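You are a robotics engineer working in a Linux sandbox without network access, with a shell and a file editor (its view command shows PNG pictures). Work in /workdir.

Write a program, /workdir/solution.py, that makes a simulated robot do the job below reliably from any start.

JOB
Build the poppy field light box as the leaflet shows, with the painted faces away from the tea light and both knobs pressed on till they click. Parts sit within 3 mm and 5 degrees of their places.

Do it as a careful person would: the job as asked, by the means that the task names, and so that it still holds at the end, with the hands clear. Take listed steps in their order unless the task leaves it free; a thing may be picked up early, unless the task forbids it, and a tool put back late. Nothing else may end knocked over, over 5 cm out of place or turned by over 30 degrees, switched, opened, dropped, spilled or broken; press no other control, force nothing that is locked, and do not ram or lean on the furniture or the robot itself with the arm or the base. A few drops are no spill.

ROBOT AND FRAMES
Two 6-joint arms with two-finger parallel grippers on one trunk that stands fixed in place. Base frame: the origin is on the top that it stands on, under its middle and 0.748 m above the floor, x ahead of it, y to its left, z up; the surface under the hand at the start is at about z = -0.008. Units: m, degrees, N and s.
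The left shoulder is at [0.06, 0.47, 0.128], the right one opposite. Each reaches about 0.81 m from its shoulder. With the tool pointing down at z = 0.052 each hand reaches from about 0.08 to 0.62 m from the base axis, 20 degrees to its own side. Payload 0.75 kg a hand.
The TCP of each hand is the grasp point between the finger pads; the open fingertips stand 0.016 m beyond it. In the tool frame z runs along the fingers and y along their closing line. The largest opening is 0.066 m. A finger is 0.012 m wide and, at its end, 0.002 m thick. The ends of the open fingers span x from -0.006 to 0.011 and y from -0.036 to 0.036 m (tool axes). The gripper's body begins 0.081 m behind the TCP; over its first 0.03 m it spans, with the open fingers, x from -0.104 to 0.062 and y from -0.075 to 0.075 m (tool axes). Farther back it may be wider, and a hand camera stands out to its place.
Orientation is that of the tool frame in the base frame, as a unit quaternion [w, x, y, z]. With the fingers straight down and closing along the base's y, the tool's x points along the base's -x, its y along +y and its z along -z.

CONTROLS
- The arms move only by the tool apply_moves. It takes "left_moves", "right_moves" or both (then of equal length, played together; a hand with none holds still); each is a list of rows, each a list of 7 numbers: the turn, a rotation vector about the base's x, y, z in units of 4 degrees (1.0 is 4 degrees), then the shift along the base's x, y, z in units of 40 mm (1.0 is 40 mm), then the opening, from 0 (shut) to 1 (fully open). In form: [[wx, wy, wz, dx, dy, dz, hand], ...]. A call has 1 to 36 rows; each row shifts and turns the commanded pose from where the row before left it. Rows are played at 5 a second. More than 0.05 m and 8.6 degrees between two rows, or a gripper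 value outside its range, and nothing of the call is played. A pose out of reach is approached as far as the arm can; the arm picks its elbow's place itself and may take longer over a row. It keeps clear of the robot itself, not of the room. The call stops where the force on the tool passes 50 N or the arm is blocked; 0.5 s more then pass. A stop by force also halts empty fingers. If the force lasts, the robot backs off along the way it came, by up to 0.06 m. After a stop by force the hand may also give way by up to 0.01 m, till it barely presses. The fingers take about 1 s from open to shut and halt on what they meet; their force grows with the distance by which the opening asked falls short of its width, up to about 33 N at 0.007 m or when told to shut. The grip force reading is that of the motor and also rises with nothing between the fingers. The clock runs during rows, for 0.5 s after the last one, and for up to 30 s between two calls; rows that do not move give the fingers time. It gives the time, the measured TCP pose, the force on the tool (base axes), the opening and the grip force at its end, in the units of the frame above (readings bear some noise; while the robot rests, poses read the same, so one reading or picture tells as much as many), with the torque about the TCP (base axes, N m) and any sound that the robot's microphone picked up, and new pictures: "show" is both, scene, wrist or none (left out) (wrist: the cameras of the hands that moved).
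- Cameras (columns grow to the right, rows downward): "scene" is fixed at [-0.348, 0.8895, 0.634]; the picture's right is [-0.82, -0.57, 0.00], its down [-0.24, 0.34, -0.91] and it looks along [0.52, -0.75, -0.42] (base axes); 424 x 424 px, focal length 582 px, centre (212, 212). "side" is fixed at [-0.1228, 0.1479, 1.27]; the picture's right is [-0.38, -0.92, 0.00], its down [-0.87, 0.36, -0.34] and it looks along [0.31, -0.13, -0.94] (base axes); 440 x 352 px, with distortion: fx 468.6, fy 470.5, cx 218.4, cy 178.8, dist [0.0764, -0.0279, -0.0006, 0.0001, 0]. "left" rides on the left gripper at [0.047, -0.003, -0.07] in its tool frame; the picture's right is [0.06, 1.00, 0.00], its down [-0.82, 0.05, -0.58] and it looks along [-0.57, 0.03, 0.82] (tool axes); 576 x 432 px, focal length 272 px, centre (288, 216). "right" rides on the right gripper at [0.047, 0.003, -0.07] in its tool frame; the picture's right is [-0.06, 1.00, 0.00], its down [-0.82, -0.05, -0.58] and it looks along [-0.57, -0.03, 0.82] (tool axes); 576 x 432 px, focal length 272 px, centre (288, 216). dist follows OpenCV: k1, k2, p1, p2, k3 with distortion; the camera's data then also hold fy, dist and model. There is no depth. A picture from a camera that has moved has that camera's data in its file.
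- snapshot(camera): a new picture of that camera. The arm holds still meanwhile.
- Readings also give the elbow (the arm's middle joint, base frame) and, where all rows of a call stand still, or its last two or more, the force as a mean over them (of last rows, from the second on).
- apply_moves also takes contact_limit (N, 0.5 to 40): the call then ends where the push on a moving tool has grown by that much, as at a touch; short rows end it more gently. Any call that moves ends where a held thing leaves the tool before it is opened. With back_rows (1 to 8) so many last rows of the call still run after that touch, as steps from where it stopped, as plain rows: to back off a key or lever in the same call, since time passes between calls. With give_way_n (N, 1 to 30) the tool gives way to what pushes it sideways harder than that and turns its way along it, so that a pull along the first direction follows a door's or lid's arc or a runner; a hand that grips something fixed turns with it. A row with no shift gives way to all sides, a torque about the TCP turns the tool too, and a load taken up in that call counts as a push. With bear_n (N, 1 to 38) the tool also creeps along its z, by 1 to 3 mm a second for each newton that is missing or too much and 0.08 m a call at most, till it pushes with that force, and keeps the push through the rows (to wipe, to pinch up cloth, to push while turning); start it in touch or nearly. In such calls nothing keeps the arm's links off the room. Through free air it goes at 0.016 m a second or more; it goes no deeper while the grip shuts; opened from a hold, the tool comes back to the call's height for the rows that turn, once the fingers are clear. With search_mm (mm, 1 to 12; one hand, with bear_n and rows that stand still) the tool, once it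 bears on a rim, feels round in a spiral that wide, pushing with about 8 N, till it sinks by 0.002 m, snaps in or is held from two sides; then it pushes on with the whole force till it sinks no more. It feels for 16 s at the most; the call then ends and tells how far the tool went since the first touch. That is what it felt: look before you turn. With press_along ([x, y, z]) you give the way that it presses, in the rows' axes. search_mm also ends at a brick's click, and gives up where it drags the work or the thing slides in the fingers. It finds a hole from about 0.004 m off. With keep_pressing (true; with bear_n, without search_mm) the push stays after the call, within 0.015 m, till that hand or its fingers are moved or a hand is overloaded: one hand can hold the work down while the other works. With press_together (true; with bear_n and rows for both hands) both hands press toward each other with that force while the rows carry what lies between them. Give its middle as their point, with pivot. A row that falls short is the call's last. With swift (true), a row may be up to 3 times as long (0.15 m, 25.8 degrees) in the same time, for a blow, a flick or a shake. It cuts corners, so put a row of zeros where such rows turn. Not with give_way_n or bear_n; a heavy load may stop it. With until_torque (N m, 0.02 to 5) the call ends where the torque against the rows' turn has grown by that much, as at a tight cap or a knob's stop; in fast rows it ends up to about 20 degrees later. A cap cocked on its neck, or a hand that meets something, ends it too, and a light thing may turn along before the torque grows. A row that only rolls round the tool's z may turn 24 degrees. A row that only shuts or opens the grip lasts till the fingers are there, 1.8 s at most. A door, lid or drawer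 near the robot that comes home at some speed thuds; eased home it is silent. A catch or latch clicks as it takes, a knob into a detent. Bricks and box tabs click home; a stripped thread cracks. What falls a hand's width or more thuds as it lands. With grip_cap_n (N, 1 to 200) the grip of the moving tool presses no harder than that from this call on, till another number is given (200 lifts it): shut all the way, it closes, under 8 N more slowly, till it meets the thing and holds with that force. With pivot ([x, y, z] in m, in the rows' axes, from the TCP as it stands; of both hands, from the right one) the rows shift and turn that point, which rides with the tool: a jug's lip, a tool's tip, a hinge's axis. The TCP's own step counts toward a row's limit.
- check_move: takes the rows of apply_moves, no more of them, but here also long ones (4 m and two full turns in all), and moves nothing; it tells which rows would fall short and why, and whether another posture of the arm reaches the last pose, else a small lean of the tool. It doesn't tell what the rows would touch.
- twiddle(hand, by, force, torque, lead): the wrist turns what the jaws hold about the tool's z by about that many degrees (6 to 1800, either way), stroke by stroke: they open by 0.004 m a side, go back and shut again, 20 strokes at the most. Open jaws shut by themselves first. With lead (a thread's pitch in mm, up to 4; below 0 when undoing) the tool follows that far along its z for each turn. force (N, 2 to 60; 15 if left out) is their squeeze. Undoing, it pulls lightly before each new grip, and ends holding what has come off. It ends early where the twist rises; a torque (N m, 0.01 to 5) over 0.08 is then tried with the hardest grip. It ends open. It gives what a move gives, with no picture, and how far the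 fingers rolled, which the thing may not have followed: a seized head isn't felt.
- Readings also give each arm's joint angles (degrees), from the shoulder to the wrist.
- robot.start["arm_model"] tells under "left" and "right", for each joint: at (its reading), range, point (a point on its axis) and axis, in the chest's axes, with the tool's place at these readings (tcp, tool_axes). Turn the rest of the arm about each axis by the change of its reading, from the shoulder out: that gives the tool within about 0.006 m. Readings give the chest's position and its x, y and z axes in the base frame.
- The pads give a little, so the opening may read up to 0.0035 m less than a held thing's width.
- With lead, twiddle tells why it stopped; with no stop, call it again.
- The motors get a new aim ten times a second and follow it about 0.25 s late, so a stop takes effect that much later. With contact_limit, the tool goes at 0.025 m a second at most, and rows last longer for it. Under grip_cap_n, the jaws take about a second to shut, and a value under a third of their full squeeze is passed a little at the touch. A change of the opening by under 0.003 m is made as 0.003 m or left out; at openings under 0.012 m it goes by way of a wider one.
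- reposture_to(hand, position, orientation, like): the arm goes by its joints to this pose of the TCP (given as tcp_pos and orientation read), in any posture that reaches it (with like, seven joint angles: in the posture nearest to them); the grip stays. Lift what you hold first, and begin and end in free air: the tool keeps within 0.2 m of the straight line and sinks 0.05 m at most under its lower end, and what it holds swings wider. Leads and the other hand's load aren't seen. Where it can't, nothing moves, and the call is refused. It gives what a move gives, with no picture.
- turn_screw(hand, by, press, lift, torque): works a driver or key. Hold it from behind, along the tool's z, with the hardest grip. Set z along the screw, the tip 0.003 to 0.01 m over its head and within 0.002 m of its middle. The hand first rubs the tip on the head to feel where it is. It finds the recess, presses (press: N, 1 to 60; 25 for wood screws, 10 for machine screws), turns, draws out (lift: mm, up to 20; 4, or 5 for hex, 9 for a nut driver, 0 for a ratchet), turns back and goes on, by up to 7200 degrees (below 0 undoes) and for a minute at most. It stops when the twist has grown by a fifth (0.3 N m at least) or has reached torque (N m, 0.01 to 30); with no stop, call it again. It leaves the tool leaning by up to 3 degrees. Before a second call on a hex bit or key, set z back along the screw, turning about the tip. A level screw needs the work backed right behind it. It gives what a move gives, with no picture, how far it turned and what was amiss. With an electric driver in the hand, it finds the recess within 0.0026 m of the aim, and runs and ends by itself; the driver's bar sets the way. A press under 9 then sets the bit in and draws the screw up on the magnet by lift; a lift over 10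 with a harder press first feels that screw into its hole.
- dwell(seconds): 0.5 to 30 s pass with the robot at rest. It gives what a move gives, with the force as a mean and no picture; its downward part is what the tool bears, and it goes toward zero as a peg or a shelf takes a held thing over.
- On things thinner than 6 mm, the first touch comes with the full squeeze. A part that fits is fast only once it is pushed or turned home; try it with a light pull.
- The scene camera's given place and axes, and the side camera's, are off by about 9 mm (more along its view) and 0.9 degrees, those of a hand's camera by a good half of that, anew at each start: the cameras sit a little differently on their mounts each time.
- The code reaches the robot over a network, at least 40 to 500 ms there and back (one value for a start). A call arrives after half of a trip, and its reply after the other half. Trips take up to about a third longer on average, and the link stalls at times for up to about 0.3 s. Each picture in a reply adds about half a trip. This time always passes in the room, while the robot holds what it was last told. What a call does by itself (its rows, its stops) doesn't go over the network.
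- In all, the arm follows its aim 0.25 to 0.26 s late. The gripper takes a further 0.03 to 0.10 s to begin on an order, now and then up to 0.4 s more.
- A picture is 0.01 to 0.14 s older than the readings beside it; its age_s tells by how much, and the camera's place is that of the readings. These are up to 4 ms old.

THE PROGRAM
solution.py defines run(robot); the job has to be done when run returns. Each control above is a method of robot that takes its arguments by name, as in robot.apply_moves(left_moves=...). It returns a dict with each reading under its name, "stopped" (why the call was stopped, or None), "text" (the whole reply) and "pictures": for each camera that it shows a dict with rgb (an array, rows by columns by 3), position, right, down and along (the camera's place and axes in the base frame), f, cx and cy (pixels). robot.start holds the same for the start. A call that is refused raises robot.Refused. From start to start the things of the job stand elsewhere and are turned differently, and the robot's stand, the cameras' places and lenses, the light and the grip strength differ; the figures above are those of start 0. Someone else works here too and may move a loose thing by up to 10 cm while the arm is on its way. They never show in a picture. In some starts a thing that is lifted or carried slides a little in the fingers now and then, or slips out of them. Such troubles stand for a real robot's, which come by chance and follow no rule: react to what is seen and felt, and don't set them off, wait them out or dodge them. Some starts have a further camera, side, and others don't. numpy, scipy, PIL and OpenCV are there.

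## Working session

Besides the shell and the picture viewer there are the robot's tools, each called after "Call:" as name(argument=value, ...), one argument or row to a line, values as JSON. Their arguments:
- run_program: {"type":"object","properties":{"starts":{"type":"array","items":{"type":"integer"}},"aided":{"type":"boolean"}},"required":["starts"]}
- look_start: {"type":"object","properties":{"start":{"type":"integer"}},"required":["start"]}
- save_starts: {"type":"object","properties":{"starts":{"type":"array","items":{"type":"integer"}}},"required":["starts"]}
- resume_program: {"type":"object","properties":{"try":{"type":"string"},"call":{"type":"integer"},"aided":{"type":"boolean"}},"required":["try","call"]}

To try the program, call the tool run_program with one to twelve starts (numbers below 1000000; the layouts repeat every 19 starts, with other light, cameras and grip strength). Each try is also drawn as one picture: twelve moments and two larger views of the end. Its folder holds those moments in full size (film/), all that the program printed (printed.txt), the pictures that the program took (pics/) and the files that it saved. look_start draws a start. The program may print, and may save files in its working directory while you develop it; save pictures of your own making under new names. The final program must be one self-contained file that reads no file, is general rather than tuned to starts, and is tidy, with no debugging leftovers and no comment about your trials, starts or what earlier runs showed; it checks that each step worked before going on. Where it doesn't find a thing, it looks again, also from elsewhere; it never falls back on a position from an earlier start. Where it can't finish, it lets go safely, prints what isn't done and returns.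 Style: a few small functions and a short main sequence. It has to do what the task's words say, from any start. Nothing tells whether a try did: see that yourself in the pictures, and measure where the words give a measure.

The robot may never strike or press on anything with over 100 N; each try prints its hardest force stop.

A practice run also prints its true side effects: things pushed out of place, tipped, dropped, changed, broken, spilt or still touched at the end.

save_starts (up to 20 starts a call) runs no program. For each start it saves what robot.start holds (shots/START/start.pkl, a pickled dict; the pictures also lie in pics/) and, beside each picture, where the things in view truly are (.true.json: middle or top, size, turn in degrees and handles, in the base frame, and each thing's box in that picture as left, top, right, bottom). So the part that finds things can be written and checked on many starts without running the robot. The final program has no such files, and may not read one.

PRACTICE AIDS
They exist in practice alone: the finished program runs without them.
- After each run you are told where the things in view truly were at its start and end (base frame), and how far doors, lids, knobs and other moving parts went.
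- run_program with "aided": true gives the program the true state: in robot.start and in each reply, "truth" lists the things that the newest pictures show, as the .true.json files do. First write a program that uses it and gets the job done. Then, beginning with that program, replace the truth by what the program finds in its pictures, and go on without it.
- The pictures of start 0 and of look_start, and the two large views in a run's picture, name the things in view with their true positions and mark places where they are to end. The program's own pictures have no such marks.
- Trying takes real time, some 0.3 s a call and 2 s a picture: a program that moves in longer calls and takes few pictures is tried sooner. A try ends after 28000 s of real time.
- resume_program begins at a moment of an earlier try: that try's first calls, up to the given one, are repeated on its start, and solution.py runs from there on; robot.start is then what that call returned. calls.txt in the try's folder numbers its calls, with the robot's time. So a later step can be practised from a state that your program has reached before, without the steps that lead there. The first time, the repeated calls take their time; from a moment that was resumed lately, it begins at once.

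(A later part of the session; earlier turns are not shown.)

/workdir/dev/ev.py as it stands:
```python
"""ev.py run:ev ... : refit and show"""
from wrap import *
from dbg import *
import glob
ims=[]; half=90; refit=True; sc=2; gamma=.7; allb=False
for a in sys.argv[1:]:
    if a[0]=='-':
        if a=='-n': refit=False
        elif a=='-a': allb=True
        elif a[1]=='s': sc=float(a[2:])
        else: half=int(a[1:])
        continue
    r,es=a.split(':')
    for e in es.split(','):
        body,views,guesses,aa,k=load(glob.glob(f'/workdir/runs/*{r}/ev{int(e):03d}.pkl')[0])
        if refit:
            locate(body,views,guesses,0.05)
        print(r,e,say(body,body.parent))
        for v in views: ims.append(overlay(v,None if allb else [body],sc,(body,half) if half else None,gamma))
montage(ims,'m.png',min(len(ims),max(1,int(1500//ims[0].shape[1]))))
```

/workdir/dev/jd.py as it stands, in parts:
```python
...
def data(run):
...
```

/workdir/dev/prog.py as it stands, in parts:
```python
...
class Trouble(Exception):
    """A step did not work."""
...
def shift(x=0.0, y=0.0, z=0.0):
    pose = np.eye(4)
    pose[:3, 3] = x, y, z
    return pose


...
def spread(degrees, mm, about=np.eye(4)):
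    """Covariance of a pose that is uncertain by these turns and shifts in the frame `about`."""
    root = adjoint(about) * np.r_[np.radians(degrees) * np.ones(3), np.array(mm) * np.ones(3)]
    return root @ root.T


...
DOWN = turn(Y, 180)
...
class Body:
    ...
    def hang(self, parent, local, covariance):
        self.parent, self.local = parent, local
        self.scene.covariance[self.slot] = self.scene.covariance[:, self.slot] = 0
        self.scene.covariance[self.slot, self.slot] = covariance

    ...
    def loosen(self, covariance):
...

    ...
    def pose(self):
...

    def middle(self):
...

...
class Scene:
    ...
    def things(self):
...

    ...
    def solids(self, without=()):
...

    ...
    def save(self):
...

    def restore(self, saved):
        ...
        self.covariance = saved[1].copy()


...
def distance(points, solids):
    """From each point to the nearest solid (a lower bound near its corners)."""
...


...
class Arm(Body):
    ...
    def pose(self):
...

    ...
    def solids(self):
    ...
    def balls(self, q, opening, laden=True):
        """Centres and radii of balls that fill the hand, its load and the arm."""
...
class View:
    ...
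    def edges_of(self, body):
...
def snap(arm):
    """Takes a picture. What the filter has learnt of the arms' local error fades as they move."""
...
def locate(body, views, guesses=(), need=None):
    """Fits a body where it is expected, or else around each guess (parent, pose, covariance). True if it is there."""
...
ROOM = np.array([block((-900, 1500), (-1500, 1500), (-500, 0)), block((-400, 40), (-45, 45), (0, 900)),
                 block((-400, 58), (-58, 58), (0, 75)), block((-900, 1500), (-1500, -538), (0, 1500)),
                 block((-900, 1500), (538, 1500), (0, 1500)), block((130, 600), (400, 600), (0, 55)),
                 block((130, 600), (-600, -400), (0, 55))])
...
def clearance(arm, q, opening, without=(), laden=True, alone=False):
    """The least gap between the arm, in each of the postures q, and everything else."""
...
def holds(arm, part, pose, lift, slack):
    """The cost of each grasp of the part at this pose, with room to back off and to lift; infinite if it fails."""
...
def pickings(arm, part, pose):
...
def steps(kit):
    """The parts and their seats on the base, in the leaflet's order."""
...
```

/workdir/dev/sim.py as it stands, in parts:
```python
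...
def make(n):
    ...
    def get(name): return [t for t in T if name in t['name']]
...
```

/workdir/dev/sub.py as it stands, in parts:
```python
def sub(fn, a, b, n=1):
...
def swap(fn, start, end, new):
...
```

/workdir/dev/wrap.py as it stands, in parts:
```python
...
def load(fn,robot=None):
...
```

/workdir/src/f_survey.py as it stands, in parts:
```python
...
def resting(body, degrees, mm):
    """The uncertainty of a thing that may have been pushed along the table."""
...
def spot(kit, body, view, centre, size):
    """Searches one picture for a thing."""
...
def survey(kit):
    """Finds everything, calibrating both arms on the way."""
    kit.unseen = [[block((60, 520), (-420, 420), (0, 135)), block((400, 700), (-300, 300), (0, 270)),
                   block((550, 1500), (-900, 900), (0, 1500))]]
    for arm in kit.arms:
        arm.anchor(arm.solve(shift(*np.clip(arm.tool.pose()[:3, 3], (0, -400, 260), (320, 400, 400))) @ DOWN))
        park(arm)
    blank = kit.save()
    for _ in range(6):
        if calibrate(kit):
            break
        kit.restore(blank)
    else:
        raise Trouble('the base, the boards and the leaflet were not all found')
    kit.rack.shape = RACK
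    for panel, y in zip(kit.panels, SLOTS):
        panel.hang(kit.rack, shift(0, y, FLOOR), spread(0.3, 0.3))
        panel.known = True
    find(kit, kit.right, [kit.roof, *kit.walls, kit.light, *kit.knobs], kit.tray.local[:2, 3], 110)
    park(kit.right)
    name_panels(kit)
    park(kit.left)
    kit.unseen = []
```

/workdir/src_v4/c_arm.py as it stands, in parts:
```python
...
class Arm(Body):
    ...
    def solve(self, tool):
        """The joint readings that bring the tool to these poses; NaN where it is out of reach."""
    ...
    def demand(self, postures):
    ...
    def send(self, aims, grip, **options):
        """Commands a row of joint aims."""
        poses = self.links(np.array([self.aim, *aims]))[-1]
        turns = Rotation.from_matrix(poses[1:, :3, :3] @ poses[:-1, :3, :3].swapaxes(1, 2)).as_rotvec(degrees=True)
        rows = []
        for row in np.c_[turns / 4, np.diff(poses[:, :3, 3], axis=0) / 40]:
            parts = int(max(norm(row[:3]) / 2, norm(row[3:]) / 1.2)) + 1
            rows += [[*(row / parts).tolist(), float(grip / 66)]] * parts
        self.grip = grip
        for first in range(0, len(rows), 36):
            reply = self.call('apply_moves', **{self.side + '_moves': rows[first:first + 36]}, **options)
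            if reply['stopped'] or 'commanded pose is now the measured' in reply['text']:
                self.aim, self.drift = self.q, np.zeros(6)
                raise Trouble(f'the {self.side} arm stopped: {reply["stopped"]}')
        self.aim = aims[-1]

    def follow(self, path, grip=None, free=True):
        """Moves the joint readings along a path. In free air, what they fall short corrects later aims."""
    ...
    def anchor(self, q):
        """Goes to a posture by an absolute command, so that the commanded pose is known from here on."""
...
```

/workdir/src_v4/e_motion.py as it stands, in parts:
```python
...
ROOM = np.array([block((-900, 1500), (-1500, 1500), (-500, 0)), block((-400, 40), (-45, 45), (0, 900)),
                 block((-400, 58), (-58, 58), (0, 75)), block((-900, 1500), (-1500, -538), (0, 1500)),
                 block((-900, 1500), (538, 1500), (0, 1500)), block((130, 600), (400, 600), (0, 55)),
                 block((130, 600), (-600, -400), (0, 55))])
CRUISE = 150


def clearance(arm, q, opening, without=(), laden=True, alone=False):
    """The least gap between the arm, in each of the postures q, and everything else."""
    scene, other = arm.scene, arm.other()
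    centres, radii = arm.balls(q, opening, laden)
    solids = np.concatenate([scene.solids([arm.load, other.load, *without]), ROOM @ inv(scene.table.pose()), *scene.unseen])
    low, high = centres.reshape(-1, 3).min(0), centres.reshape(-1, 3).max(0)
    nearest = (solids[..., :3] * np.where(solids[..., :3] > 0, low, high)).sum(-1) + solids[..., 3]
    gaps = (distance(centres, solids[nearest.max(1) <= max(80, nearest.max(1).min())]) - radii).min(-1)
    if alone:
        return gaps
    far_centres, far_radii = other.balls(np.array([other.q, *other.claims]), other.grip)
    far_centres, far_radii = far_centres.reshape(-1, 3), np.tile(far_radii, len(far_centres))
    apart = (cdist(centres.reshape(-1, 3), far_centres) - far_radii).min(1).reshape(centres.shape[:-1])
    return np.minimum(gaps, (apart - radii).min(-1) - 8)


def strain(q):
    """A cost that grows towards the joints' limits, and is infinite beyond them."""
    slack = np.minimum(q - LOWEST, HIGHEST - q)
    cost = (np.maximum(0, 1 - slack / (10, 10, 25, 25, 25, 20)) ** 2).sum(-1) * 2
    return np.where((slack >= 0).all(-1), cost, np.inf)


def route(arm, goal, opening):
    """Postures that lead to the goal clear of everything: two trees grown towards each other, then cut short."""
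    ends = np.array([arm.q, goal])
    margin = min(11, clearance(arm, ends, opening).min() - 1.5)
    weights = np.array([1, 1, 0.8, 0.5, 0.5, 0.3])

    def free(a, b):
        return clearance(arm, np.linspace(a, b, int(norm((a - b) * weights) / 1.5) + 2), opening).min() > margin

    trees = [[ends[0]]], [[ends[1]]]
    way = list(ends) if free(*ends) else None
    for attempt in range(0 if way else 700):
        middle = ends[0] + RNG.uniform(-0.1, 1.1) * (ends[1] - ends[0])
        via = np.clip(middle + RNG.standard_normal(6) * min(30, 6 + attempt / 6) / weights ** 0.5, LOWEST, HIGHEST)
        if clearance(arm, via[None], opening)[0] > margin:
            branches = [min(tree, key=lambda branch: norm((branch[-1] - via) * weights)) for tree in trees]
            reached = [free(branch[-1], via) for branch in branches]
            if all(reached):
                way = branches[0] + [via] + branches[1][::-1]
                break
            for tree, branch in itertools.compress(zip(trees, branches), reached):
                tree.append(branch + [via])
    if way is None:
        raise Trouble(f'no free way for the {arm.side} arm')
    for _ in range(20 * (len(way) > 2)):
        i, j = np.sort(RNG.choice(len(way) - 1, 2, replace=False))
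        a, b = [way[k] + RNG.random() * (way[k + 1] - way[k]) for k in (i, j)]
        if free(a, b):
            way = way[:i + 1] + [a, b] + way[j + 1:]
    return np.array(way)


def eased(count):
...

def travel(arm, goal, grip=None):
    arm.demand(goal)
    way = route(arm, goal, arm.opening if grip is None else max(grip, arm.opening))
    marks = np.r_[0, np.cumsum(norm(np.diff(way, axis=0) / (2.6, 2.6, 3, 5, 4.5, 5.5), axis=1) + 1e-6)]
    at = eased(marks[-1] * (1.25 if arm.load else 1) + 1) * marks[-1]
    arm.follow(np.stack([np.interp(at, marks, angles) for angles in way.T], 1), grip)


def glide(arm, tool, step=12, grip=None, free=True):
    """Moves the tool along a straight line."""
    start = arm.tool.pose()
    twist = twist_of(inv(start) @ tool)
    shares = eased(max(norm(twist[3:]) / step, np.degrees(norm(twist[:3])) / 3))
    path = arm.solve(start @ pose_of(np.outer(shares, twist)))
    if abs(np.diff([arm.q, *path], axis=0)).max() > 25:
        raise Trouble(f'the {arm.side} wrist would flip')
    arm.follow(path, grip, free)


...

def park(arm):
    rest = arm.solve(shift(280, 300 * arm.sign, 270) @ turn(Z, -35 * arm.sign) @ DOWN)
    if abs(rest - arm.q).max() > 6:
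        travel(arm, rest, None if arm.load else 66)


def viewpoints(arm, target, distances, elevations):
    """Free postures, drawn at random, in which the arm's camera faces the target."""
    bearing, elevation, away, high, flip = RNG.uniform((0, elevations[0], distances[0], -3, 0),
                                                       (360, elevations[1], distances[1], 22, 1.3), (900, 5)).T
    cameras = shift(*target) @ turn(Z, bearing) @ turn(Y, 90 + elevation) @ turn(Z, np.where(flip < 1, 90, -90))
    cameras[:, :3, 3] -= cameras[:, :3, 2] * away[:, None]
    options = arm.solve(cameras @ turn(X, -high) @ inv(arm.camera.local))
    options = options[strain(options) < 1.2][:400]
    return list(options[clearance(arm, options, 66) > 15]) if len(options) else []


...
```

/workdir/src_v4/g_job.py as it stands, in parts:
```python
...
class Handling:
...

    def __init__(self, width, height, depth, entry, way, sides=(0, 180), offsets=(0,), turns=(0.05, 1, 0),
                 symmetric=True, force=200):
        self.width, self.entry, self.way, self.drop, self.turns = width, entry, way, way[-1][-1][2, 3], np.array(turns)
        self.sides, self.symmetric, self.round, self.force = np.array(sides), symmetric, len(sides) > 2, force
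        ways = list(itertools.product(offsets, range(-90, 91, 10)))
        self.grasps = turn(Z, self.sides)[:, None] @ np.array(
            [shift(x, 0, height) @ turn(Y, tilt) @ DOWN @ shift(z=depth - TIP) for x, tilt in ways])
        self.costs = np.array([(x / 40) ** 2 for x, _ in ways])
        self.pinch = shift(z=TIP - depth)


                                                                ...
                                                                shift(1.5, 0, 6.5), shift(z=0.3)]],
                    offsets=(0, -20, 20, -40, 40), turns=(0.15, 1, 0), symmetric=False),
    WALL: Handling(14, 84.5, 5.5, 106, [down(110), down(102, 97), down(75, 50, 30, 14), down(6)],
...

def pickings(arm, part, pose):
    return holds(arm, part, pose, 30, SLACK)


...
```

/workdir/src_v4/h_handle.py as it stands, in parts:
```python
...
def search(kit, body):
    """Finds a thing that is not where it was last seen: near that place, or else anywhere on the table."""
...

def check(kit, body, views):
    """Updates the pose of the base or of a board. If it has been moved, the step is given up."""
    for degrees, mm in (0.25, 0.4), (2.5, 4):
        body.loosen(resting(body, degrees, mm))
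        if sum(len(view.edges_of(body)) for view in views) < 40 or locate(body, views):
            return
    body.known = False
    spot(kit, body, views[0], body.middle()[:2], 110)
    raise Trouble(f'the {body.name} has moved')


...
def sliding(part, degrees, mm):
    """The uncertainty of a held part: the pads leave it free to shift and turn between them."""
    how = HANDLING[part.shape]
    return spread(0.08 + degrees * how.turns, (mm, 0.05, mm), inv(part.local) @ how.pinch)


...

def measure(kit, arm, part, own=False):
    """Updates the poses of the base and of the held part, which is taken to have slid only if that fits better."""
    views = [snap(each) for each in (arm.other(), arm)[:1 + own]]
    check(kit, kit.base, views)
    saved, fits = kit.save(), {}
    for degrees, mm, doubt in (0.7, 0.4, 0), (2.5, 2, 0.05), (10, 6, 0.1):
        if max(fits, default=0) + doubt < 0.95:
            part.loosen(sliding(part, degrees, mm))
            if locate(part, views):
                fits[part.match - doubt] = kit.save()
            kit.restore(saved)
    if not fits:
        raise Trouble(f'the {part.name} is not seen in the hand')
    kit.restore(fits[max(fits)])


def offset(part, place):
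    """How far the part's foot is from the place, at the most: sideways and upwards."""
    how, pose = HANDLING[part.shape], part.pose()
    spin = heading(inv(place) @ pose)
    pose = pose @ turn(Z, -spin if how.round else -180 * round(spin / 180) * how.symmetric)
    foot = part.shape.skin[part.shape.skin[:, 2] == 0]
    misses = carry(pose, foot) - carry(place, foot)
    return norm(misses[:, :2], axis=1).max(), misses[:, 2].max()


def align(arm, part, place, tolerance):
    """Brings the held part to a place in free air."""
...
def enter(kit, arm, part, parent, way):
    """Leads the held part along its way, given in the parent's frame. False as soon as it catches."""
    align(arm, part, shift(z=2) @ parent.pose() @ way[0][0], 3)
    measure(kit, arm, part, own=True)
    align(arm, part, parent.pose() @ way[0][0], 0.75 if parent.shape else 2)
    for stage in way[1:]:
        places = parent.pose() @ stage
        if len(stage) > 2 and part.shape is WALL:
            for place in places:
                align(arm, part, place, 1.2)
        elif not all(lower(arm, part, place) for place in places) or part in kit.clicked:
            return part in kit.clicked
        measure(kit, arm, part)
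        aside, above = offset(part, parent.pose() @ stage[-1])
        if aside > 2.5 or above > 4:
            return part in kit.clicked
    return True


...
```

```bash
cd /workdir/dev && export OMP_NUM_THREADS=1 && python - <<'E'
from wrap import *
import glob
for d in sorted(glob.glob('../runs/021*'))+sorted(glob.glob('../runs/019*')):
    fs=sorted(glob.glob(d+'/state*.pkl'),key=lambda f:int(f.split('state')[-1][:-4]))
    if not fs: continue
    kit=load(fs[0])[0]; o=''
    for a in kit.arms:
        c,r=a.balls(a.q[None],66); best=[]
        for name,S in [(b.name,b.shape.solids@inv(b.pose())) for b in kit.things()]+[('room%d'%i,(ROOM@inv(kit.table.pose()))[i:i+1]) for i in range(len(ROOM))]:
            g=(distance(c,S)-r)[0]; best.append((round(g.min()),name,int(g.argmin()),c[0,g.argmin()].round().tolist()))
        o+=str(min(best))
    print(d[-2:],o)
print(len(r),kit.left.q)
calls=pickle.load(open('../runs/021_start25/calls.pkl','rb')); print([l for l in calls[90][3]['text'].split('\n') if not l.startswith(('left_','right_'))],calls[90][3]['stopped'])
E
```

```text
16 (-15, 'room4', 57, [-1.0, 517.0, 417.0])(-11, 'room3', 57, [-4.0, -513.0, 420.0])
19 (-16, 'room4', 57, [-1.0, 518.0, 420.0])(-19, 'room3', 57, [3.0, -521.0, 418.0])
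20 (-16, 'room4', 57, [-1.0, 518.0, 417.0])(-12, 'room3', 57, [-4.0, -514.0, 420.0])
22 (-17, 'room4', 57, [0.0, 519.0, 417.0])(-16, 'room3', 57, [-1.0, -518.0, 417.0])
23 (-19, 'room4', 57, [2.0, 521.0, 419.0])(-22, 'room3', 57, [2.0, -524.0, 418.0])
24 (-19, 'room4', 57, [2.0, 521.0, 418.0])(-16, 'room3', 57, [-1.0, -518.0, 418.0])
25 (-15, 'room4', 57, [-2.0, 517.0, 417.0])(-16, 'room3', 57, [-1.0, -518.0, 418.0])
26 (-18, 'room4', 57, [-1.0, 520.0, 418.0])(-16, 'room3', 57, [-2.0, -518.0, 419.0])
27 (-16, 'room4', 57, [-2.0, 518.0, 418.0])(-14, 'room3', 57, [-4.0, -516.0, 417.0])
10 (-17, 'room4', 57, [1.0, 519.0, 417.0])(-19, 'room3', 57, [1.0, -521.0, 417.0])
11 (-13, 'room4', 57, [-2.0, 515.0, 418.0])(-15, 'room3', 57, [-2.0, -517.0, 418.0])
12 (-15, 'room4', 57, [-2.0, 517.0, 418.0])(-16, 'room3', 57, [-0.0, -518.0, 419.0])
13 (-13, 'room4', 57, [2.0, 515.0, 419.0])(-11, 'room3', 57, [-6.0, -513.0, 417.0])
14 (-19, 'room4', 57, [0.0, 521.0, 417.0])(-20, 'room3', 57, [2.0, -522.0, 418.0])
15 (-15, 'room4', 57, [-1.0, 517.0, 416.0])(-12, 'room3', 57, [-3.0, -514.0, 419.0])
t3 (-17, 'room4', 57, [-0.0, 519.0, 417.0])(-15, 'room3', 57, [-0.0, -517.0, 417.0])
t6 (-15, 'room4', 57, [-1.0, 517.0, 418.0])(-14, 'room3', 57, [-0.0, -516.0, 418.0])
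t8 (-15, 'room4', 57, [-2.0, 517.0, 417.0])(-14, 'room3', 57, [-3.0, -516.0, 418.0])
t9 (-16, 'room4', 57, [-1.0, 518.0, 417.0])(-19, 'room3', 57, [0.0, -521.0, 417.0])
58 [ 38.28 -14.48  97.11  -0.49  98.2   -0.09]
['clock: 363.0', 'right hand out of reach, approached as far as the arm can: row 22 (row 22: the arm would meet the other arm; short by 0.006 m and 1.0 degrees)', "right joints allow a turn about the tool's z of: [190.0, -150.0]", 'chest position: [0.0, 0.0001, 0.1278]', 'chest axes: [[1.0, 0.0, 0.0], [0.0, 1.0, 0.0], [0.0, 0.0, 1.0]]'] None
```

```bash
cd /workdir/dev && export OMP_NUM_THREADS=1 && python - <<'E'
from wrap import *
import glob
P=[];Q=[]
for f in glob.glob('../shots/*/start.pkl'):
    s=pickle.load(open(f,'rb'))
    for k in 'left','right': P.append(np.abs(s[k+'_tcp_pos'])); Q.append(s[k+'_joint angles'])
print(len(P),np.min(P,0),np.max(P,0),np.min(Q,0),np.max(Q,0))
E
head -c 900 ../runs/021_start21/calls.txt; cat ../runs/021_start21/pics/000_left.json | tr -d ' \n' | head -c 300; echo; awk '/STEP 4/{p=1} p' ../runs/021_start26/dev.txt | head -32 | cut -c1-130
```

```text
38 [0.28 0.04 0.21] [0.38 0.26 0.3 ] [36.2 -4.3  0.  35.1 -0.1 88.6 35.9] [ 62.1  38.4   0.   92.    0.2 112.4  61.8]
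1 0.1 s snapshot
2 0.3 s snapshot
{"position":[0.3051,0.0226,0.2828],"right":[-0.0558,0.9984,0.0128],"down":[0.8211,0.0386,0.5696],"along":[0.5681,0.0423,-0.8219],"f":272.0,"cx":288.0,"cy":216.0,"age_s":0.038}
STEP 4 c160 red panel
PLAN c160 red panel left tilt 30/30 base [  0. -45.   8.]
  travel c161 right [ 37. -15.  98.   1.  99.   0.] err [-0.2  0.2 -0.3 -0.2  0.3 -0.1]
  travel c162 left [ 75.   0. 112.  -8.  99. -11.] err [ 0.1  0.  -0.2 -0.2  0.2  0.3]
  ev101 c163 l  ok  panel rack [219.9 256.8  -0. ] yaw -88.5 tilt 0.0 match 0.95 on table n [130] S0 0.1s
  ev102 c163 l  ok  red panel [  0.  -70.9   6. ] yaw -0.0 tilt 0.5 match 0.90 on panel rack n [84] S0 0.0s
  settle 0.91 in 0
  settle 0.89 in 0
 squeeze c166 0 -> 3.1 F 25.3
  travel c170 left [ 65.  43.  37.  26. 118.  62.] err [ 0.9 -0.2 -1.   1.1  0.3  1.2]
  travel c172 right [ 92.  -3. 135. -79.  33. 103.] err [ 0.1  0.2 -0.3  0.9  0.  -0.5]
  MOVED c173 yellow wheat p [3. 8. 0.] at [221.  26.  48.] yaw -13.0 tilt 11
  ev103 c173 r  ok  base [229.6  42.1  -0. ] yaw -12.3 tilt 0.0 match 0.89 on table n [269] S0 0.1s
  ev104 c173 r  ok  red panel [-67.4   3.5  73.5] yaw 179.1 tilt 149.2 match 0.71 on left tool n [105] S0 0.0s
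  ev105 c173 r  ok  red panel [-67.7   3.6  73.1] yaw 179.1 tilt 149.2 match 0.72 on left tool n [105] S0 0.1s
  ev106 c173 r  ok  red panel [-67.5   4.4  73.3] yaw 179.8 tilt 149.4 match 0.72 on left tool n [105] S0 0.1s
 measure c173 in base [ -6.5 -46.   99.2] in tool [-67.4   3.5  73.5]
 BIAS panel 0 0.2 15.4 2.8
  settle 2.15 in 0
 lower c174 z29.7 err [ 1.4  1.3 -1.9] [-0.5  0.2 -0.2]
  MOVED c175 grooved base [ 5. 28.  0.] at [229.  70.  53.] yaw -18.0 tilt 0
  MOVED c175 green grass pa [ 2. 10.  0.] at [253. 268.  46.] yaw -91.0 tilt 0
  MOVED c175 yellow wheat p [-2. 13.  0.] at [219.  39.  48.] yaw -18.0 tilt 9
  MOVED c175 purple hill pa [ 7. 35.  0.] at [229.  73.  48.] yaw -18.0 tilt 10
  MOVED c175 blue sky panel [ 8. 30.  0.] at [235.  87.  48.] yaw -18.0 tilt 4
  MOVED c175 electric tea l [28. 69. -2.] at [264. 165.  15.] yaw 168.0 tilt 27
  MOVED c175 cut-out board [ 2. 12.  0.] at [217. 269.  -1.] yaw -91.0 tilt 0
  ev107 c176 r+l  BAD base [229.   41.3  -0. ] yaw -12.3 tilt 0.0 match 0.30 on table n [234, 78] S0 0.2s
  ev108 c176 r+l  BAD base [229.   41.3  -0. ] yaw -12.3 tilt 0.0 match 0.35 on table n [234, 78] S0 0.1s
  ev109 c176 r G20 ok  base [233.9  68.9   0. ] yaw -17.8 tilt 0.0 match 0.84 on table n [189] S0 1.2s
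  TROUBLE 176 the base has moved
 squeeze c177 0 -> 4.8 F 24.5
```

```bash
cd /workdir/dev && export OMP_NUM_THREADS=1 && python ev.py -0 -n -a -s1.3 021_start26:104,107 && python - <<'E'
from wrap import *
import jd
body,views,*_=load('../runs/021_start26/ev103.pkl'); kit=body.scene
D=jd.data('021_start26')
for s in D:
  for c in D[s]:
    if c['n'] in range(167,175): print(s,c['n'],clearance(getattr(kit,s),c['aims'],66 if s=='right' else 4,alone=True).round(0).astype(int),c['q'].round(),c['F'])
E
```

```text
021_start26 104 red panel [-66.2   0.   76.2] yaw 180.0 tilt 149.7 match 0.90
021_start26 107 base [229.   41.3  -0. ] yaw -12.3 tilt 0.0 match 0.89
left 167 [-5 -6  0  5  8  8] [ 74.  -2. 121.  -9.  92. -12.] [0.0, -0.8, -5.8]
left 168 [  8   9  13   8   2  -3  -8 -12 -15 -17 -18 -18 -18 -18 -18] [ 74.  -9. 101. -10. 118. -16.] [-0.4, 0.9, -4.6]
left 169 [-18 -16 -12 -10  -8  -5  -1   3   8  13  19  26  32  35  38  42  45  48  51  47  45  41  38  34  29  26  23  20  16  13  10   7   3   1   0   3   7] [ 65.  39.  41.  24. 118.  56.] [-7.2, 12.3, 5.9]
left 170 [ 7 10 13 16 17 17 18 18 18 18] [ 65.  43.  37.  26. 118.  62.] [-6.6, 9.4, 5.1]
left 174 [18 21 20 19 18 17 10  9  4  2  2  2] [ 63.  45.  49.  26. 109.  53.] [-4.8, 6.8, 4.1]
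right 171 [-18 -17 -16 -16 -16 -16 -16 -16 -17 -17 -17 -17 -17 -17 -16 -16 -15 -14 -13 -12 -10  -9  -7  -5  -3  -1   1   2   4   6   8  10  11  12  14  15  15] [ 90.  -3. 134. -78.  35. 102.] [-1.0, 0.7, 2.1]
right 172 [15 16 17 17 17 17 17] [ 92.  -3. 135. -79.  33. 103.] [-0.2, 2.1, 1.8]
```

View /workdir/dev/m.png

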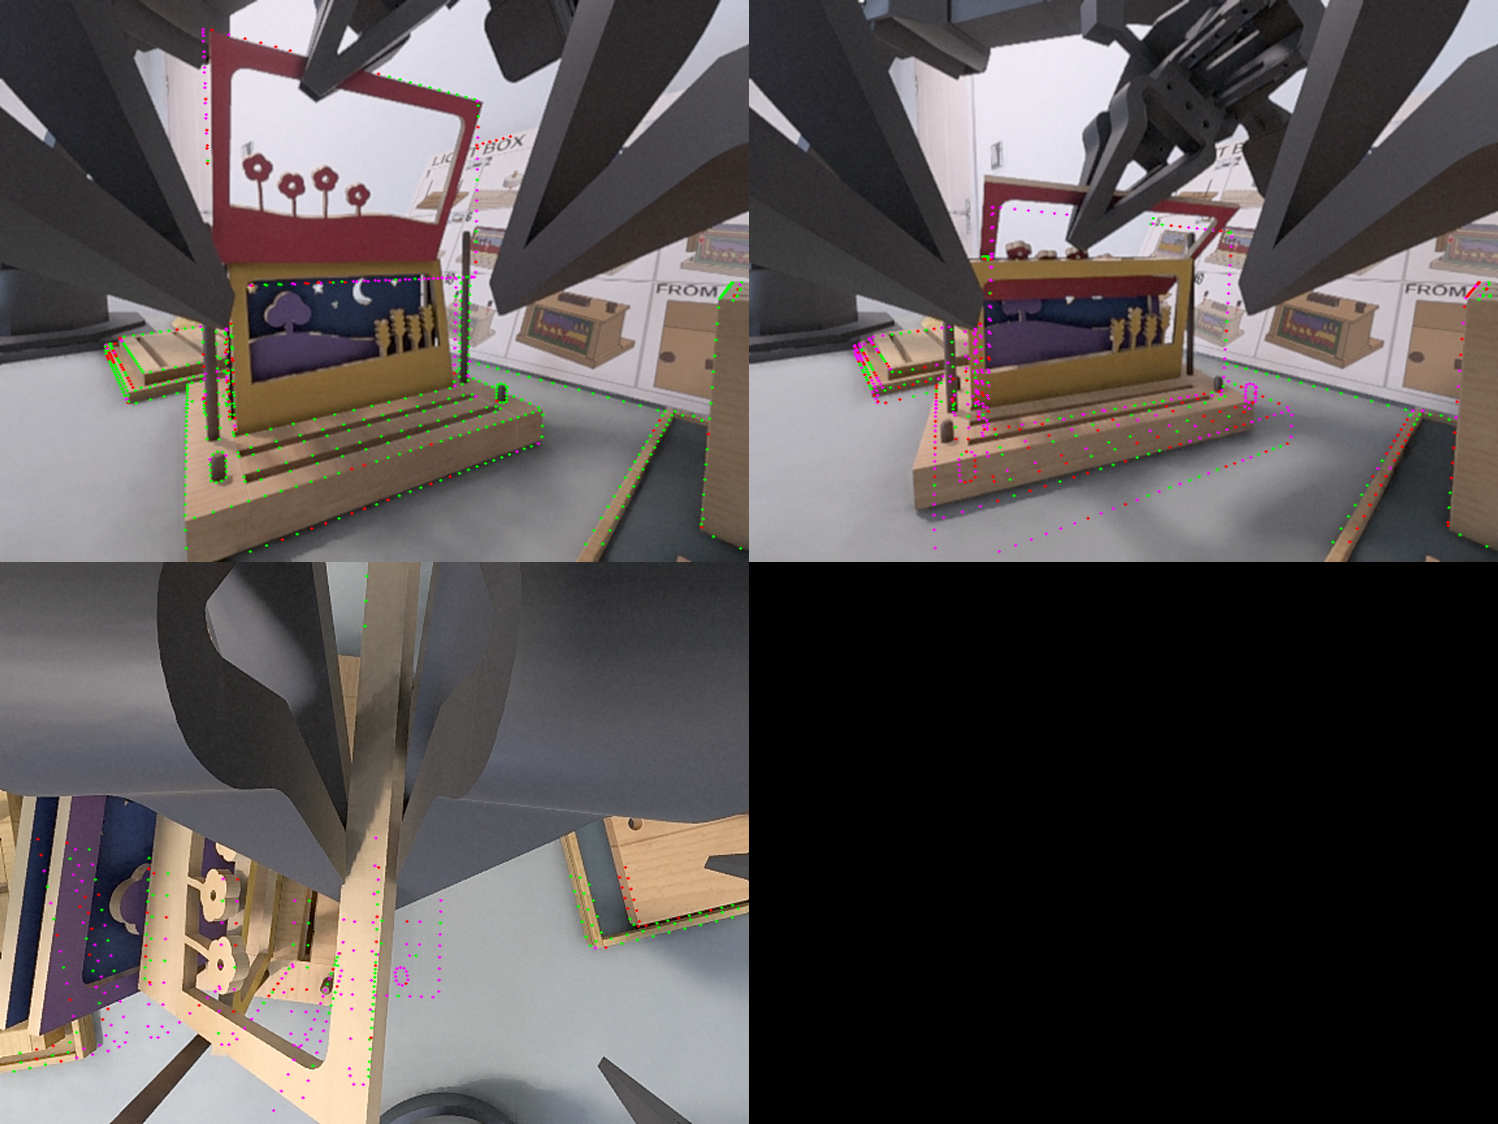

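```bash
cd /workdir/dev && export OMP_NUM_THREADS=1 && cat > whomoved.py <<'E'
from wrap import *
import jd,glob,re,sys
for d in sorted(sum([glob.glob(f'/workdir/runs/{r}*') for r in sys.argv[1:]],[])):
    ev=None; lastc=0; D=None; n=0
    for l in open(d+'/dev.txt'):
        m=re.match(r'\s+ev(\d+) c(\d+)',l)
        if m: ev,lastc=m[1],int(m[2])
        m=re.match(r'\s+MOVED c(\d+) (grooved|case par|cut-out).*? \[(.*?)\]',l)
        if m and norm(np.array(m[3].split(),float))>7 and n<3:
            n+=1; D=D or jd.data(d.split('/')[-1]); c=int(m[1])
            kit=load(f'{d}/ev{ev}.pkl')[0].scene if ev else None
            b=kit and {'g':kit.base,'ca':kit.tray,'cu':kit.rack}[m[2][:1 if m[2][0]=='g' else 2]]
            o=''
            if b and b.known:
                S=np.concatenate([x.shape.solids@inv(x.pose()) for x in kit.things() if x is b or x.parent is b])
                for a in kit.arms:
                    g=[(distance(ce,S)-r).min() for k in D[a.side] if lastc<k['n']<=c for ce,r in [a.balls(k['aims']-k['soft'][0],66 if not a.load else 20)]]
                    if g: o+=f' {a.side[0]}{min(g):.0f}'
            print(d.split('/')[-1],f'c{lastc}-{c}',m[2],m[3],o)
E
python whomoved.py 018 019 021
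```

```text
018_start0 c375-384 case par 8. 4. 0.  l144 r-1
018_start4 c414-423 case par 6. 4. 0.  l201 r-2
019_start10 c105-115 case par -14.  21.   0.  l137 r-2
019_start15 c381-389 case par 13.  9.  0.  l217 r-3
021_start22 c6-8 grooved  56. -14.   0. 
021_start22 c68-76 grooved -8. -8.  0.  l-2 r64
021_start23 c367-376 case par -7. -4.  0.  l263 r0
021_start25 c73-83 grooved  -2. -25.   0.  l95 r37
021_start25 c73-83 cut-out -88. -75.   0.  l-5 r72
021_start25 c107-117 case par  64. -11.   0.  l99 r20
021_start26 c173-175 grooved  5. 28.  0.  l-10
021_start26 c173-175 cut-out  2. 12.  0.  l113
021_start27 c119-132 grooved -29.  56.   0.  l51 r-2
021_start27 c119-132 cut-out 0. 9. 0.  l-5 r111
021_start27 c132-138 grooved -6.  7.  0. 
```

```bash
cd /workdir/dev && export OMP_NUM_THREADS=1 && python - <<'E'
from sub import *
sub('src/e_motion.py','(-1500, -538)','(-1500, -550)'); sub('src/e_motion.py','(538, 1500)','(550, 1500)')
swap('src/e_motion.py','CRUISE = 150','def strain','''CRUISE = 150
REST = np.array([25, -5, 85, 0, 100, 0])
SWEEP = np.array([1, 1, 0.8, 0.5, 0.5, 0.3])


def gaps(arm, q, opening, without=(), laden=True, alone=False):
    """For each of the postures q, the gap between each ball of the arm and everything else."""
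    scene, other = arm.scene, arm.other()
    centres, radii = arm.balls(q, opening, laden)
    solids = scene.solids([arm.load, other.load, *without])
    solids = np.concatenate([solids, ROOM @ inv(scene.table.pose()), *scene.unseen])
    low, high = centres.reshape(-1, 3).min(0), centres.reshape(-1, 3).max(0)
    nearest = (solids[..., :3] * np.where(solids[..., :3] > 0, low, high)).sum(-1) + solids[..., 3]
    free = distance(centres, solids[nearest.max(1) <= max(80, nearest.max(1).min())])
    if not alone:
        far_centres, far_radii = other.balls(np.array([other.q, *other.claims]), other.opening)
        apart = cdist(centres.reshape(-1, 3), far_centres.reshape(-1, 3)) - np.tile(far_radii, len(far_centres))
        free = np.minimum(free, apart.min(1).reshape(free.shape) - 8)
    return free - radii


def clearance(*arguments, **options):
    return gaps(*arguments, **options).min(-1)


''')
swap('src/e_motion.py','def route','    trees =','''def route(arm, goal, opening, margin):
    """Postures that lead to the goal, or None: two trees grown towards each other, then cut short.

    The arm keeps the margin from everything, but for those of its balls that are nearer at one end, close to that end.
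    """
    ends = np.array([arm.q, goal])
    at_ends = gaps(arm, ends, opening) - 1.5

    def free(a, b):
        q = np.linspace(a, b, int(norm((a - b) * SWEEP) / 1.5) + 2)
        allowed = at_ends + 0.5 * norm((q[:, None] - ends) * SWEEP, axis=2, keepdims=True)
        return (gaps(arm, q, opening) > np.minimum(margin, allowed.min(1))).all()

''')
sub('src/e_motion.py','weights','SWEEP',0)
sub('src/e_motion.py','if clearance(arm, via[None], opening)[0] > margin:','if free(via, via):')
sub('src/e_motion.py','''    if way is None:
        raise Trouble(f'no free way for the {arm.side} arm')
''','''    if way is None:
        return None
''')
sub('src/e_motion.py','    return np.array(way)\n','    return way\n')
sub('src/e_motion.py','else 700','else 500')
swap('src/e_motion.py','def travel','def glide','''def travel(arm, goal, grip=None):
    """Moves to a posture, clear of everything. The other arm is sent off if it is in the way."""
    arm.demand(goal)
    opening = arm.opening if grip is None else max(grip, arm.opening)
    room = clearance(arm, goal, opening, alone=True)
    if clearance(arm, goal, opening) < min(room, 10):
        park(arm.other())
    way = room > -7 and (route(arm, goal, opening, 20) or route(arm, goal, opening, 9))
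    if not way:
        raise Trouble(f'no free way for the {arm.side} arm')
    marks = np.r_[0, np.cumsum(norm(np.diff(way, axis=0) / (2.6, 2.6, 3, 5, 4.5, 5.5), axis=1) + 1e-6)]
    at = eased(marks[-1] * (1.25 if arm.load else 1) + 1) * marks[-1]
    arm.follow(np.stack([np.interp(at, marks, angles) for angles in np.transpose(way)], 1), grip)


''')
swap('src/e_motion.py','def park','def viewpoints','''def park(arm):
    if abs(REST - arm.q).max() > 6:
        travel(arm, REST, None if arm.load else 66)


''')
sub('src/f_survey.py','arm.anchor(arm.solve(shift(*np.clip(arm.tool.pose()[:3, 3], (0, -400, 260), (320, 400, 400))) @ DOWN))','arm.anchor(arm.q + (0, -8, 4, 0, 4, 0))')
sub('src/c_arm.py','''            if reply['stopped'] or 'commanded pose is now the measured' in reply['text']:
''','''            if reply['stopped'] or re.search('out of reach|commanded pose is now the measured', reply['text']):
''')
sub('src/c_arm.py','''stopped: {reply["stopped"]}')''','''stopped: {reply["stopped"] or "out of reach"}')''')
swap('src/h_handle.py','def check','def pick','''def refit(kit, body, views, spreads):
    """Fits a body that may have moved a little or more; a wider spread is taken only if it matches better."""
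    saved, fits = kit.save(), {}
    for doubt, covariance in zip(itertools.count(0, 0.05), spreads):
        if max(fits, default=0) + doubt < 0.95:
            body.loosen(covariance)
            if locate(body, views):
                fits[body.match - doubt] = kit.save()
            kit.restore(saved)
    kit.restore(fits[max(fits)] if fits else saved)
    return bool(fits)


def check(kit, body, views):
    """Updates the pose of the base or of a board. If it has been moved, the step is given up."""
    shown = sum(len(view.edges_of(body)) for view in views) >= 40
    if shown and not refit(kit, body, views, [resting(body, 0.25, 0.4), resting(body, 2.5, 4)]):
        body.known = False
        spot(kit, body, views[0], body.middle()[:2], 110)
        raise Trouble(f'the {body.name} has moved')


''')
swap('src/h_handle.py','def measure','def offset','''def measure(kit, arm, part, own=False):
    """Updates the poses of the base and of the held part, from the other hand's picture and maybe its own."""
    views = [snap(each) for each in (arm.other(), arm)[:1 + own]]
    check(kit, kit.base, views)
    if not refit(kit, part, views, [sliding(part, 0.7, 0.4), sliding(part, 2.5, 2), sliding(part, 10, 6)]):
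        raise Trouble(f'the {part.name} is not seen in the hand')


''')
sub('src/h_handle.py','''    return spread(0.08 + degrees * how.turns, (mm''','''    turns = 0.08 + degrees * np.maximum(how.turns, (degrees / 12, 0, 0))
    return spread(turns, (mm''')
sub('src/g_job.py',' turns=(0.15, 1, 0),','')
sub('src/g_job.py','turns=(0.05, 1, 0)','turns=(0, 1, 0)')
sub('src/h_handle.py','''    measure(kit, arm, part)
    part.remember''','''    measure(kit, arm, part)
    align(arm, part, shift(z=heights[top]) @ parent.pose() @ seat, 4)
    part.remember''')
E
bash build.sh; grep -h "out of reach\|commanded pose" ../runs/*/dev.txt | cut -c1-160 | head -5; (timeout 550 python sim.py 0 1 2 3 4 5 6 7 8 9 > o1.txt & timeout 550 python sim.py 10 11 12 13 14 15 16 17 18 > o2.txt; wait); cat o1.txt o2.txt | sed -E 's/[a-z]{2}:[lr][0-9]+\/[0-9]+ //g' | cut -c1-260
```

```text
   ! 5 ["stopped in row 16 (right hand): the force on the tool changed by as much as was asked; the commanded pose now lies on the row's line, as far along as t
   ! 19 ["stopped in row 15 (right hand): the force on the tool changed by as much as was asked; the commanded pose now lies on the row's line, as far along as 
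   ! 33 ["stopped in row 17 (right hand): the force on the tool changed by as much as was asked; the commanded pose now lies on the row's line, as far along as 
   ! 33 ['stopped in row 6 (right hand): the force on the tool passed its limit at 50 N (the readings are from after the stop); the commanded pose is now the me
  TROUBLE 33 the right arm stopped: stopped in row 6 (right hand): the force on the tool passed its limit at 50 N (the readings are from after the stop); the co
0: si:r0/0>[120 -10] lr15s
1: si:r10/10>[320 -10] ll16s
2: rr20s
3: si:r10/10>[320  10] rl15s
4: rlkn:r7/7>[292 -98] 18s
5: si:r0/0>[160  10] ll13s
6: rr17s
7: lr16s
8: rr17s
9: si:r10/10>[360 -30] llkn:r3/3>[ 320 -182] 25s
10: si:r10/10>[320  10] ll13s
11: si:r0/0>[140  30] ll19s
12: si:r0/0>[120  30] llkn:r7/7>[ 248 -170] 25s
13: rlkn:r7/7>[ 240 -182] 19s
14: si:r0/0>[160  10] ll20s
15: si:r20/20>[120  90] rl16s
16: si:r0/0>[140 -10] lr15s
17: rr19s
18: [ no way to take the red to its place ] [ no way to take the red to its place ] [ no way to take the red to its place ] [ no way to take the red to its place ] [ no way to take the red to its place ] [ no way to take the red to its place ] [ no way to take
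```

```bash
cd /workdir/dev && export OMP_NUM_THREADS=1 && grep -c "out of reach" ../runs/021_start25/dev.txt; cat > t11.py <<'E'
from sim import *
for n in map(int,sys.argv[1:]):
    kit=make(n); o=''
    for i,(part,seat) in enumerate(list(steps(kit))):
        if part.shape is PANEL and i>3:
            how=HANDLING[PANEL]; a=kit.left
            s=pickings(a,part,part.pose()); e=holds(a,part,shift(z=how.drop+3)@kit.base.pose()@seat,how.entry-how.drop+8,6)
            o+=f' {part.name} n{np.isfinite(s+e).sum()} c{(s+e).min():.1f}'
            if len(sys.argv)<3:
                for side in 0,1:
                    for k in range(5): print(side,k,''.join('.seB'[int(np.isfinite(x))+2*int(np.isfinite(y))] for x,y in zip(s[side,19*k:19*k+19],e[side,19*k:19*k+19])))
                for w in (5,6,12,13):
                  for side in 0,1:
                    t=part.pose()@how.grasps[side,w]; q=a.solve(np.array([t,shift(z=30)@t,t@BACK]))
                    if np.isfinite(e[side,w]): print(side,w,q.round().tolist(),clearance(a,q,20,[part],False,alone=True).round())
        part.hang(kit.base,seat,spread(.1,.1))
    print(n,o)
E
python t11.py 18; python t11.py $(seq 0 17) | tr '\n' ';'
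```

```text
0
0 0 ......eee..ssss....
0 1 ......eeee.sssss...
0 2 ......eee.sssss....
0 3 ......eeee..ssss...
0 4 .....eee..sssss....
1 0 ....ssss..eeeee....
1 1 ....sssss.eeeee....
1 2 ...sssss.eeee......
1 3 ....sssss..ee......
1 4 ...ssss..eeee......
0 6 [[48.0, -28.0, 147.0, 32.0, 44.0, -68.0], [48.0, -31.0, 143.0, 29.0, 51.0, -63.0], [40.0, -37.0, 143.0, 29.0, 60.0, -67.0]] [-60. -72. -72.]
1 12 [[48.0, -28.0, 147.0, 32.0, 44.0, 112.0], [48.0, -31.0, 143.0, 29.0, 51.0, 117.0], [40.0, -37.0, 143.0, 29.0, 60.0, 113.0]] [-60. -72. -72.]
1 13 [[40.0, -29.0, 153.0, 50.0, 44.0, 90.0], [40.0, -34.0, 149.0, 45.0, 50.0, 98.0], [27.0, -39.0, 149.0, 43.0, 61.0, 93.0]] [-50. -62. -43.]
0 0 ssssBBBBsssssss....
0 1 .ssssBBBBssssss....
0 2 sssssBBBssssss.....
0 3 ...sssBBBsssssss...
0 4 sssssBBBssssss.....
1 0 ....sssssssBBBBs...
1 1 ....sssssssBBBBs...
1 2 ...sssssssBBBBss...
1 3 .....ssssssBBBss...
1 4 ...sssssssBBBsss...
0 5 [[26.0, -9.0, 136.0, 51.0, 50.0, -103.0], [26.0, -13.0, 133.0, 48.0, 55.0, -97.0], [18.0, -16.0, 133.0, 45.0, 62.0, -100.0]] [23. 15. 18.]
0 6 [[32.0, -9.0, 132.0, 36.0, 50.0, -86.0], [32.0, -13.0, 128.0, 33.0, 55.0, -81.0], [26.0, -16.0, 128.0, 32.0, 61.0, -84.0]] [18.  9.  7.]
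1 12 [[32.0, -9.0, 132.0, 36.0, 50.0, 94.0], [32.0, -13.0, 128.0, 33.0, 55.0, 99.0], [26.0, -16.0, 128.0, 32.0, 61.0, 96.0]] [18.  9.  7.]
1 13 [[26.0, -9.0, 136.0, 51.0, 50.0, 77.0], [26.0, -13.0, 133.0, 48.0, 55.0, 83.0], [18.0, -16.0, 133.0, 45.0, 62.0, 80.0]] [23. 15. 18.]
18  red n0 cinf green n35 c2.6
0  red n12 c0.9 green n49 c0.0;1  red n18 c0.6 green n43 c0.7;2  red n5 c4.9 green n3 c6.7;3  red n15 c0.2 green n63 c0.0;4  red n11 c0.5 green n65 c0.0;5  red n37 c0.7 green n40 c0.8;6  red n35 c1.5 green n0 cinf;7  red n10 c2.2 green n18 c1.3;8  red n10 c1.1 green n57 c0.2;9  red n2 c2.2 green n10 c0.1;10  red n4 c2.1 green n12 c0.1;11  red n22 c0.2 green n77 c0.0;12  red n5 c1.8 green n26 c0.2;13  red n30 c0.2 green n89 c0.0;14  red n12 c1.7 green n77 c0.0;15  red n57 c0.0 green n73 c0.0;16  red n14 c1.1 green n65 c0.0;17  red n16 c0.3 green n59 c0.2;
```

```bash
cd /workdir/dev && export OMP_NUM_THREADS=1 && python - <<'E'
from sim import *
s=pickle.load(open('../shots/0/start.pkl','rb')); m=s['arm_model']['left']; print([j['range'] for j in (m['joints'] if 'joints' in m else m)])
for n in 6,2,9:
    kit=make(n)
    for i,(part,seat) in enumerate(list(steps(kit))):
        if part.shape is PANEL and i>3:
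            how=HANDLING[PANEL]
            for a in kit.arms:
                s=pickings(a,part,part.pose()); P=shift(z=how.drop+3)@kit.base.pose()@seat; e=holds(a,part,P,how.entry-how.drop+8,6)
                print(n,part.name,a.side,'s',np.isfinite(s).sum(),'e',np.isfinite(e).sum(),'both',np.isfinite(s+e).sum(),(s+e).min().round(1))
                if n==6 and i==5 and a is kit.left:
                    for w in 7,9,11:
                        t=P@how.grasps[0,w]; q=a.solve(np.array([t,shift(z=20)@t,t@BACK])); print(w,q.round().tolist(),clearance(a,np.nan_to_num(q),10,[part],False,alone=True).round())
        part.hang(kit.base,seat,spread(.1,.1))
E
```

```text
Traceback (most recent call last):
  File "<stdin>", line 2, in <module>
TypeError: string indices must be integers, not 'str'
```

```bash
cd /workdir/dev && export OMP_NUM_THREADS=1 && python - <<'E'
from sim import *
s=pickle.load(open('../shots/0/start.pkl','rb')); m=s['arm_model']['left']; print(m.get('range'))
for n in 6,2,9:
    kit=make(n)
    for i,(part,seat) in enumerate(list(steps(kit))):
        if part.shape is PANEL and i>3:
            how=HANDLING[PANEL]
            for a in kit.arms:
                s=pickings(a,part,part.pose()); P=shift(z=how.drop+3)@kit.base.pose()@seat; e=holds(a,part,P,how.entry-how.drop+8,6)
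                print(n,part.name,a.side,'s',np.isfinite(s).sum(),'e',np.isfinite(e).sum(),'both',np.isfinite(s+e).sum(),(s+e).min().round(1))
                if n==6 and i==5 and a is kit.left:
                    for w in 7,9,11:
                        t=P@how.grasps[0,w]; q=a.solve(np.array([t,shift(z=20)@t,t@BACK])); print(w,q.round().tolist(),clearance(a,np.nan_to_num(q),10,[part],False,alone=True).round())
        part.hang(kit.base,seat,spread(.1,.1))
E
```

```text
[[-175.0, 175.0], [-104.0, 70.0], [0.0, 0.0], [2.0, 178.0], [-175.0, 175.0], [-105.0, 126.0], [-175.0, 175.0]]
6 red left s 48 e 54 both 35 1.5
6 red right s 19 e 56 both 7 4.4
6 green left s 127 e 0 both 0 inf
7 [[85.0, 49.0, 39.0, -20.0, 94.0, 95.0], [85.0, 50.0, 34.0, -20.0, 99.0, 93.0], [87.0, nan, nan, nan, nan, nan]] [ 4. 10. 25.]
9 [[78.0, 48.0, 38.0, -0.0, 94.0, 89.0], [78.0, 49.0, 33.0, -0.0, 99.0, 89.0], [78.0, nan, nan, nan, nan, nan]] [ 6. 11. 25.]
11 [[71.0, 50.0, 37.0, 20.0, 96.0, 84.0], [71.0, 51.0, 31.0, 20.0, 100.0, 85.0], [69.0, nan, nan, nan, nan, nan]] [ 4. 10. 26.]
6 green right s 23 e 90 both 8 6.5
2 red left s 118 e 14 both 5 4.9
2 red right s 18 e 76 both 4 5.3
2 green left s 126 e 3 both 3 6.7
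2 green right s 19 e 100 both 9 6.7
9 red left s 35 e 35 both 2 2.2
9 red right s 9 e 53 both 1 6.7
9 green left s 61 e 35 both 10 0.1
9 green right s 6 e 67 both 4 7.3
```

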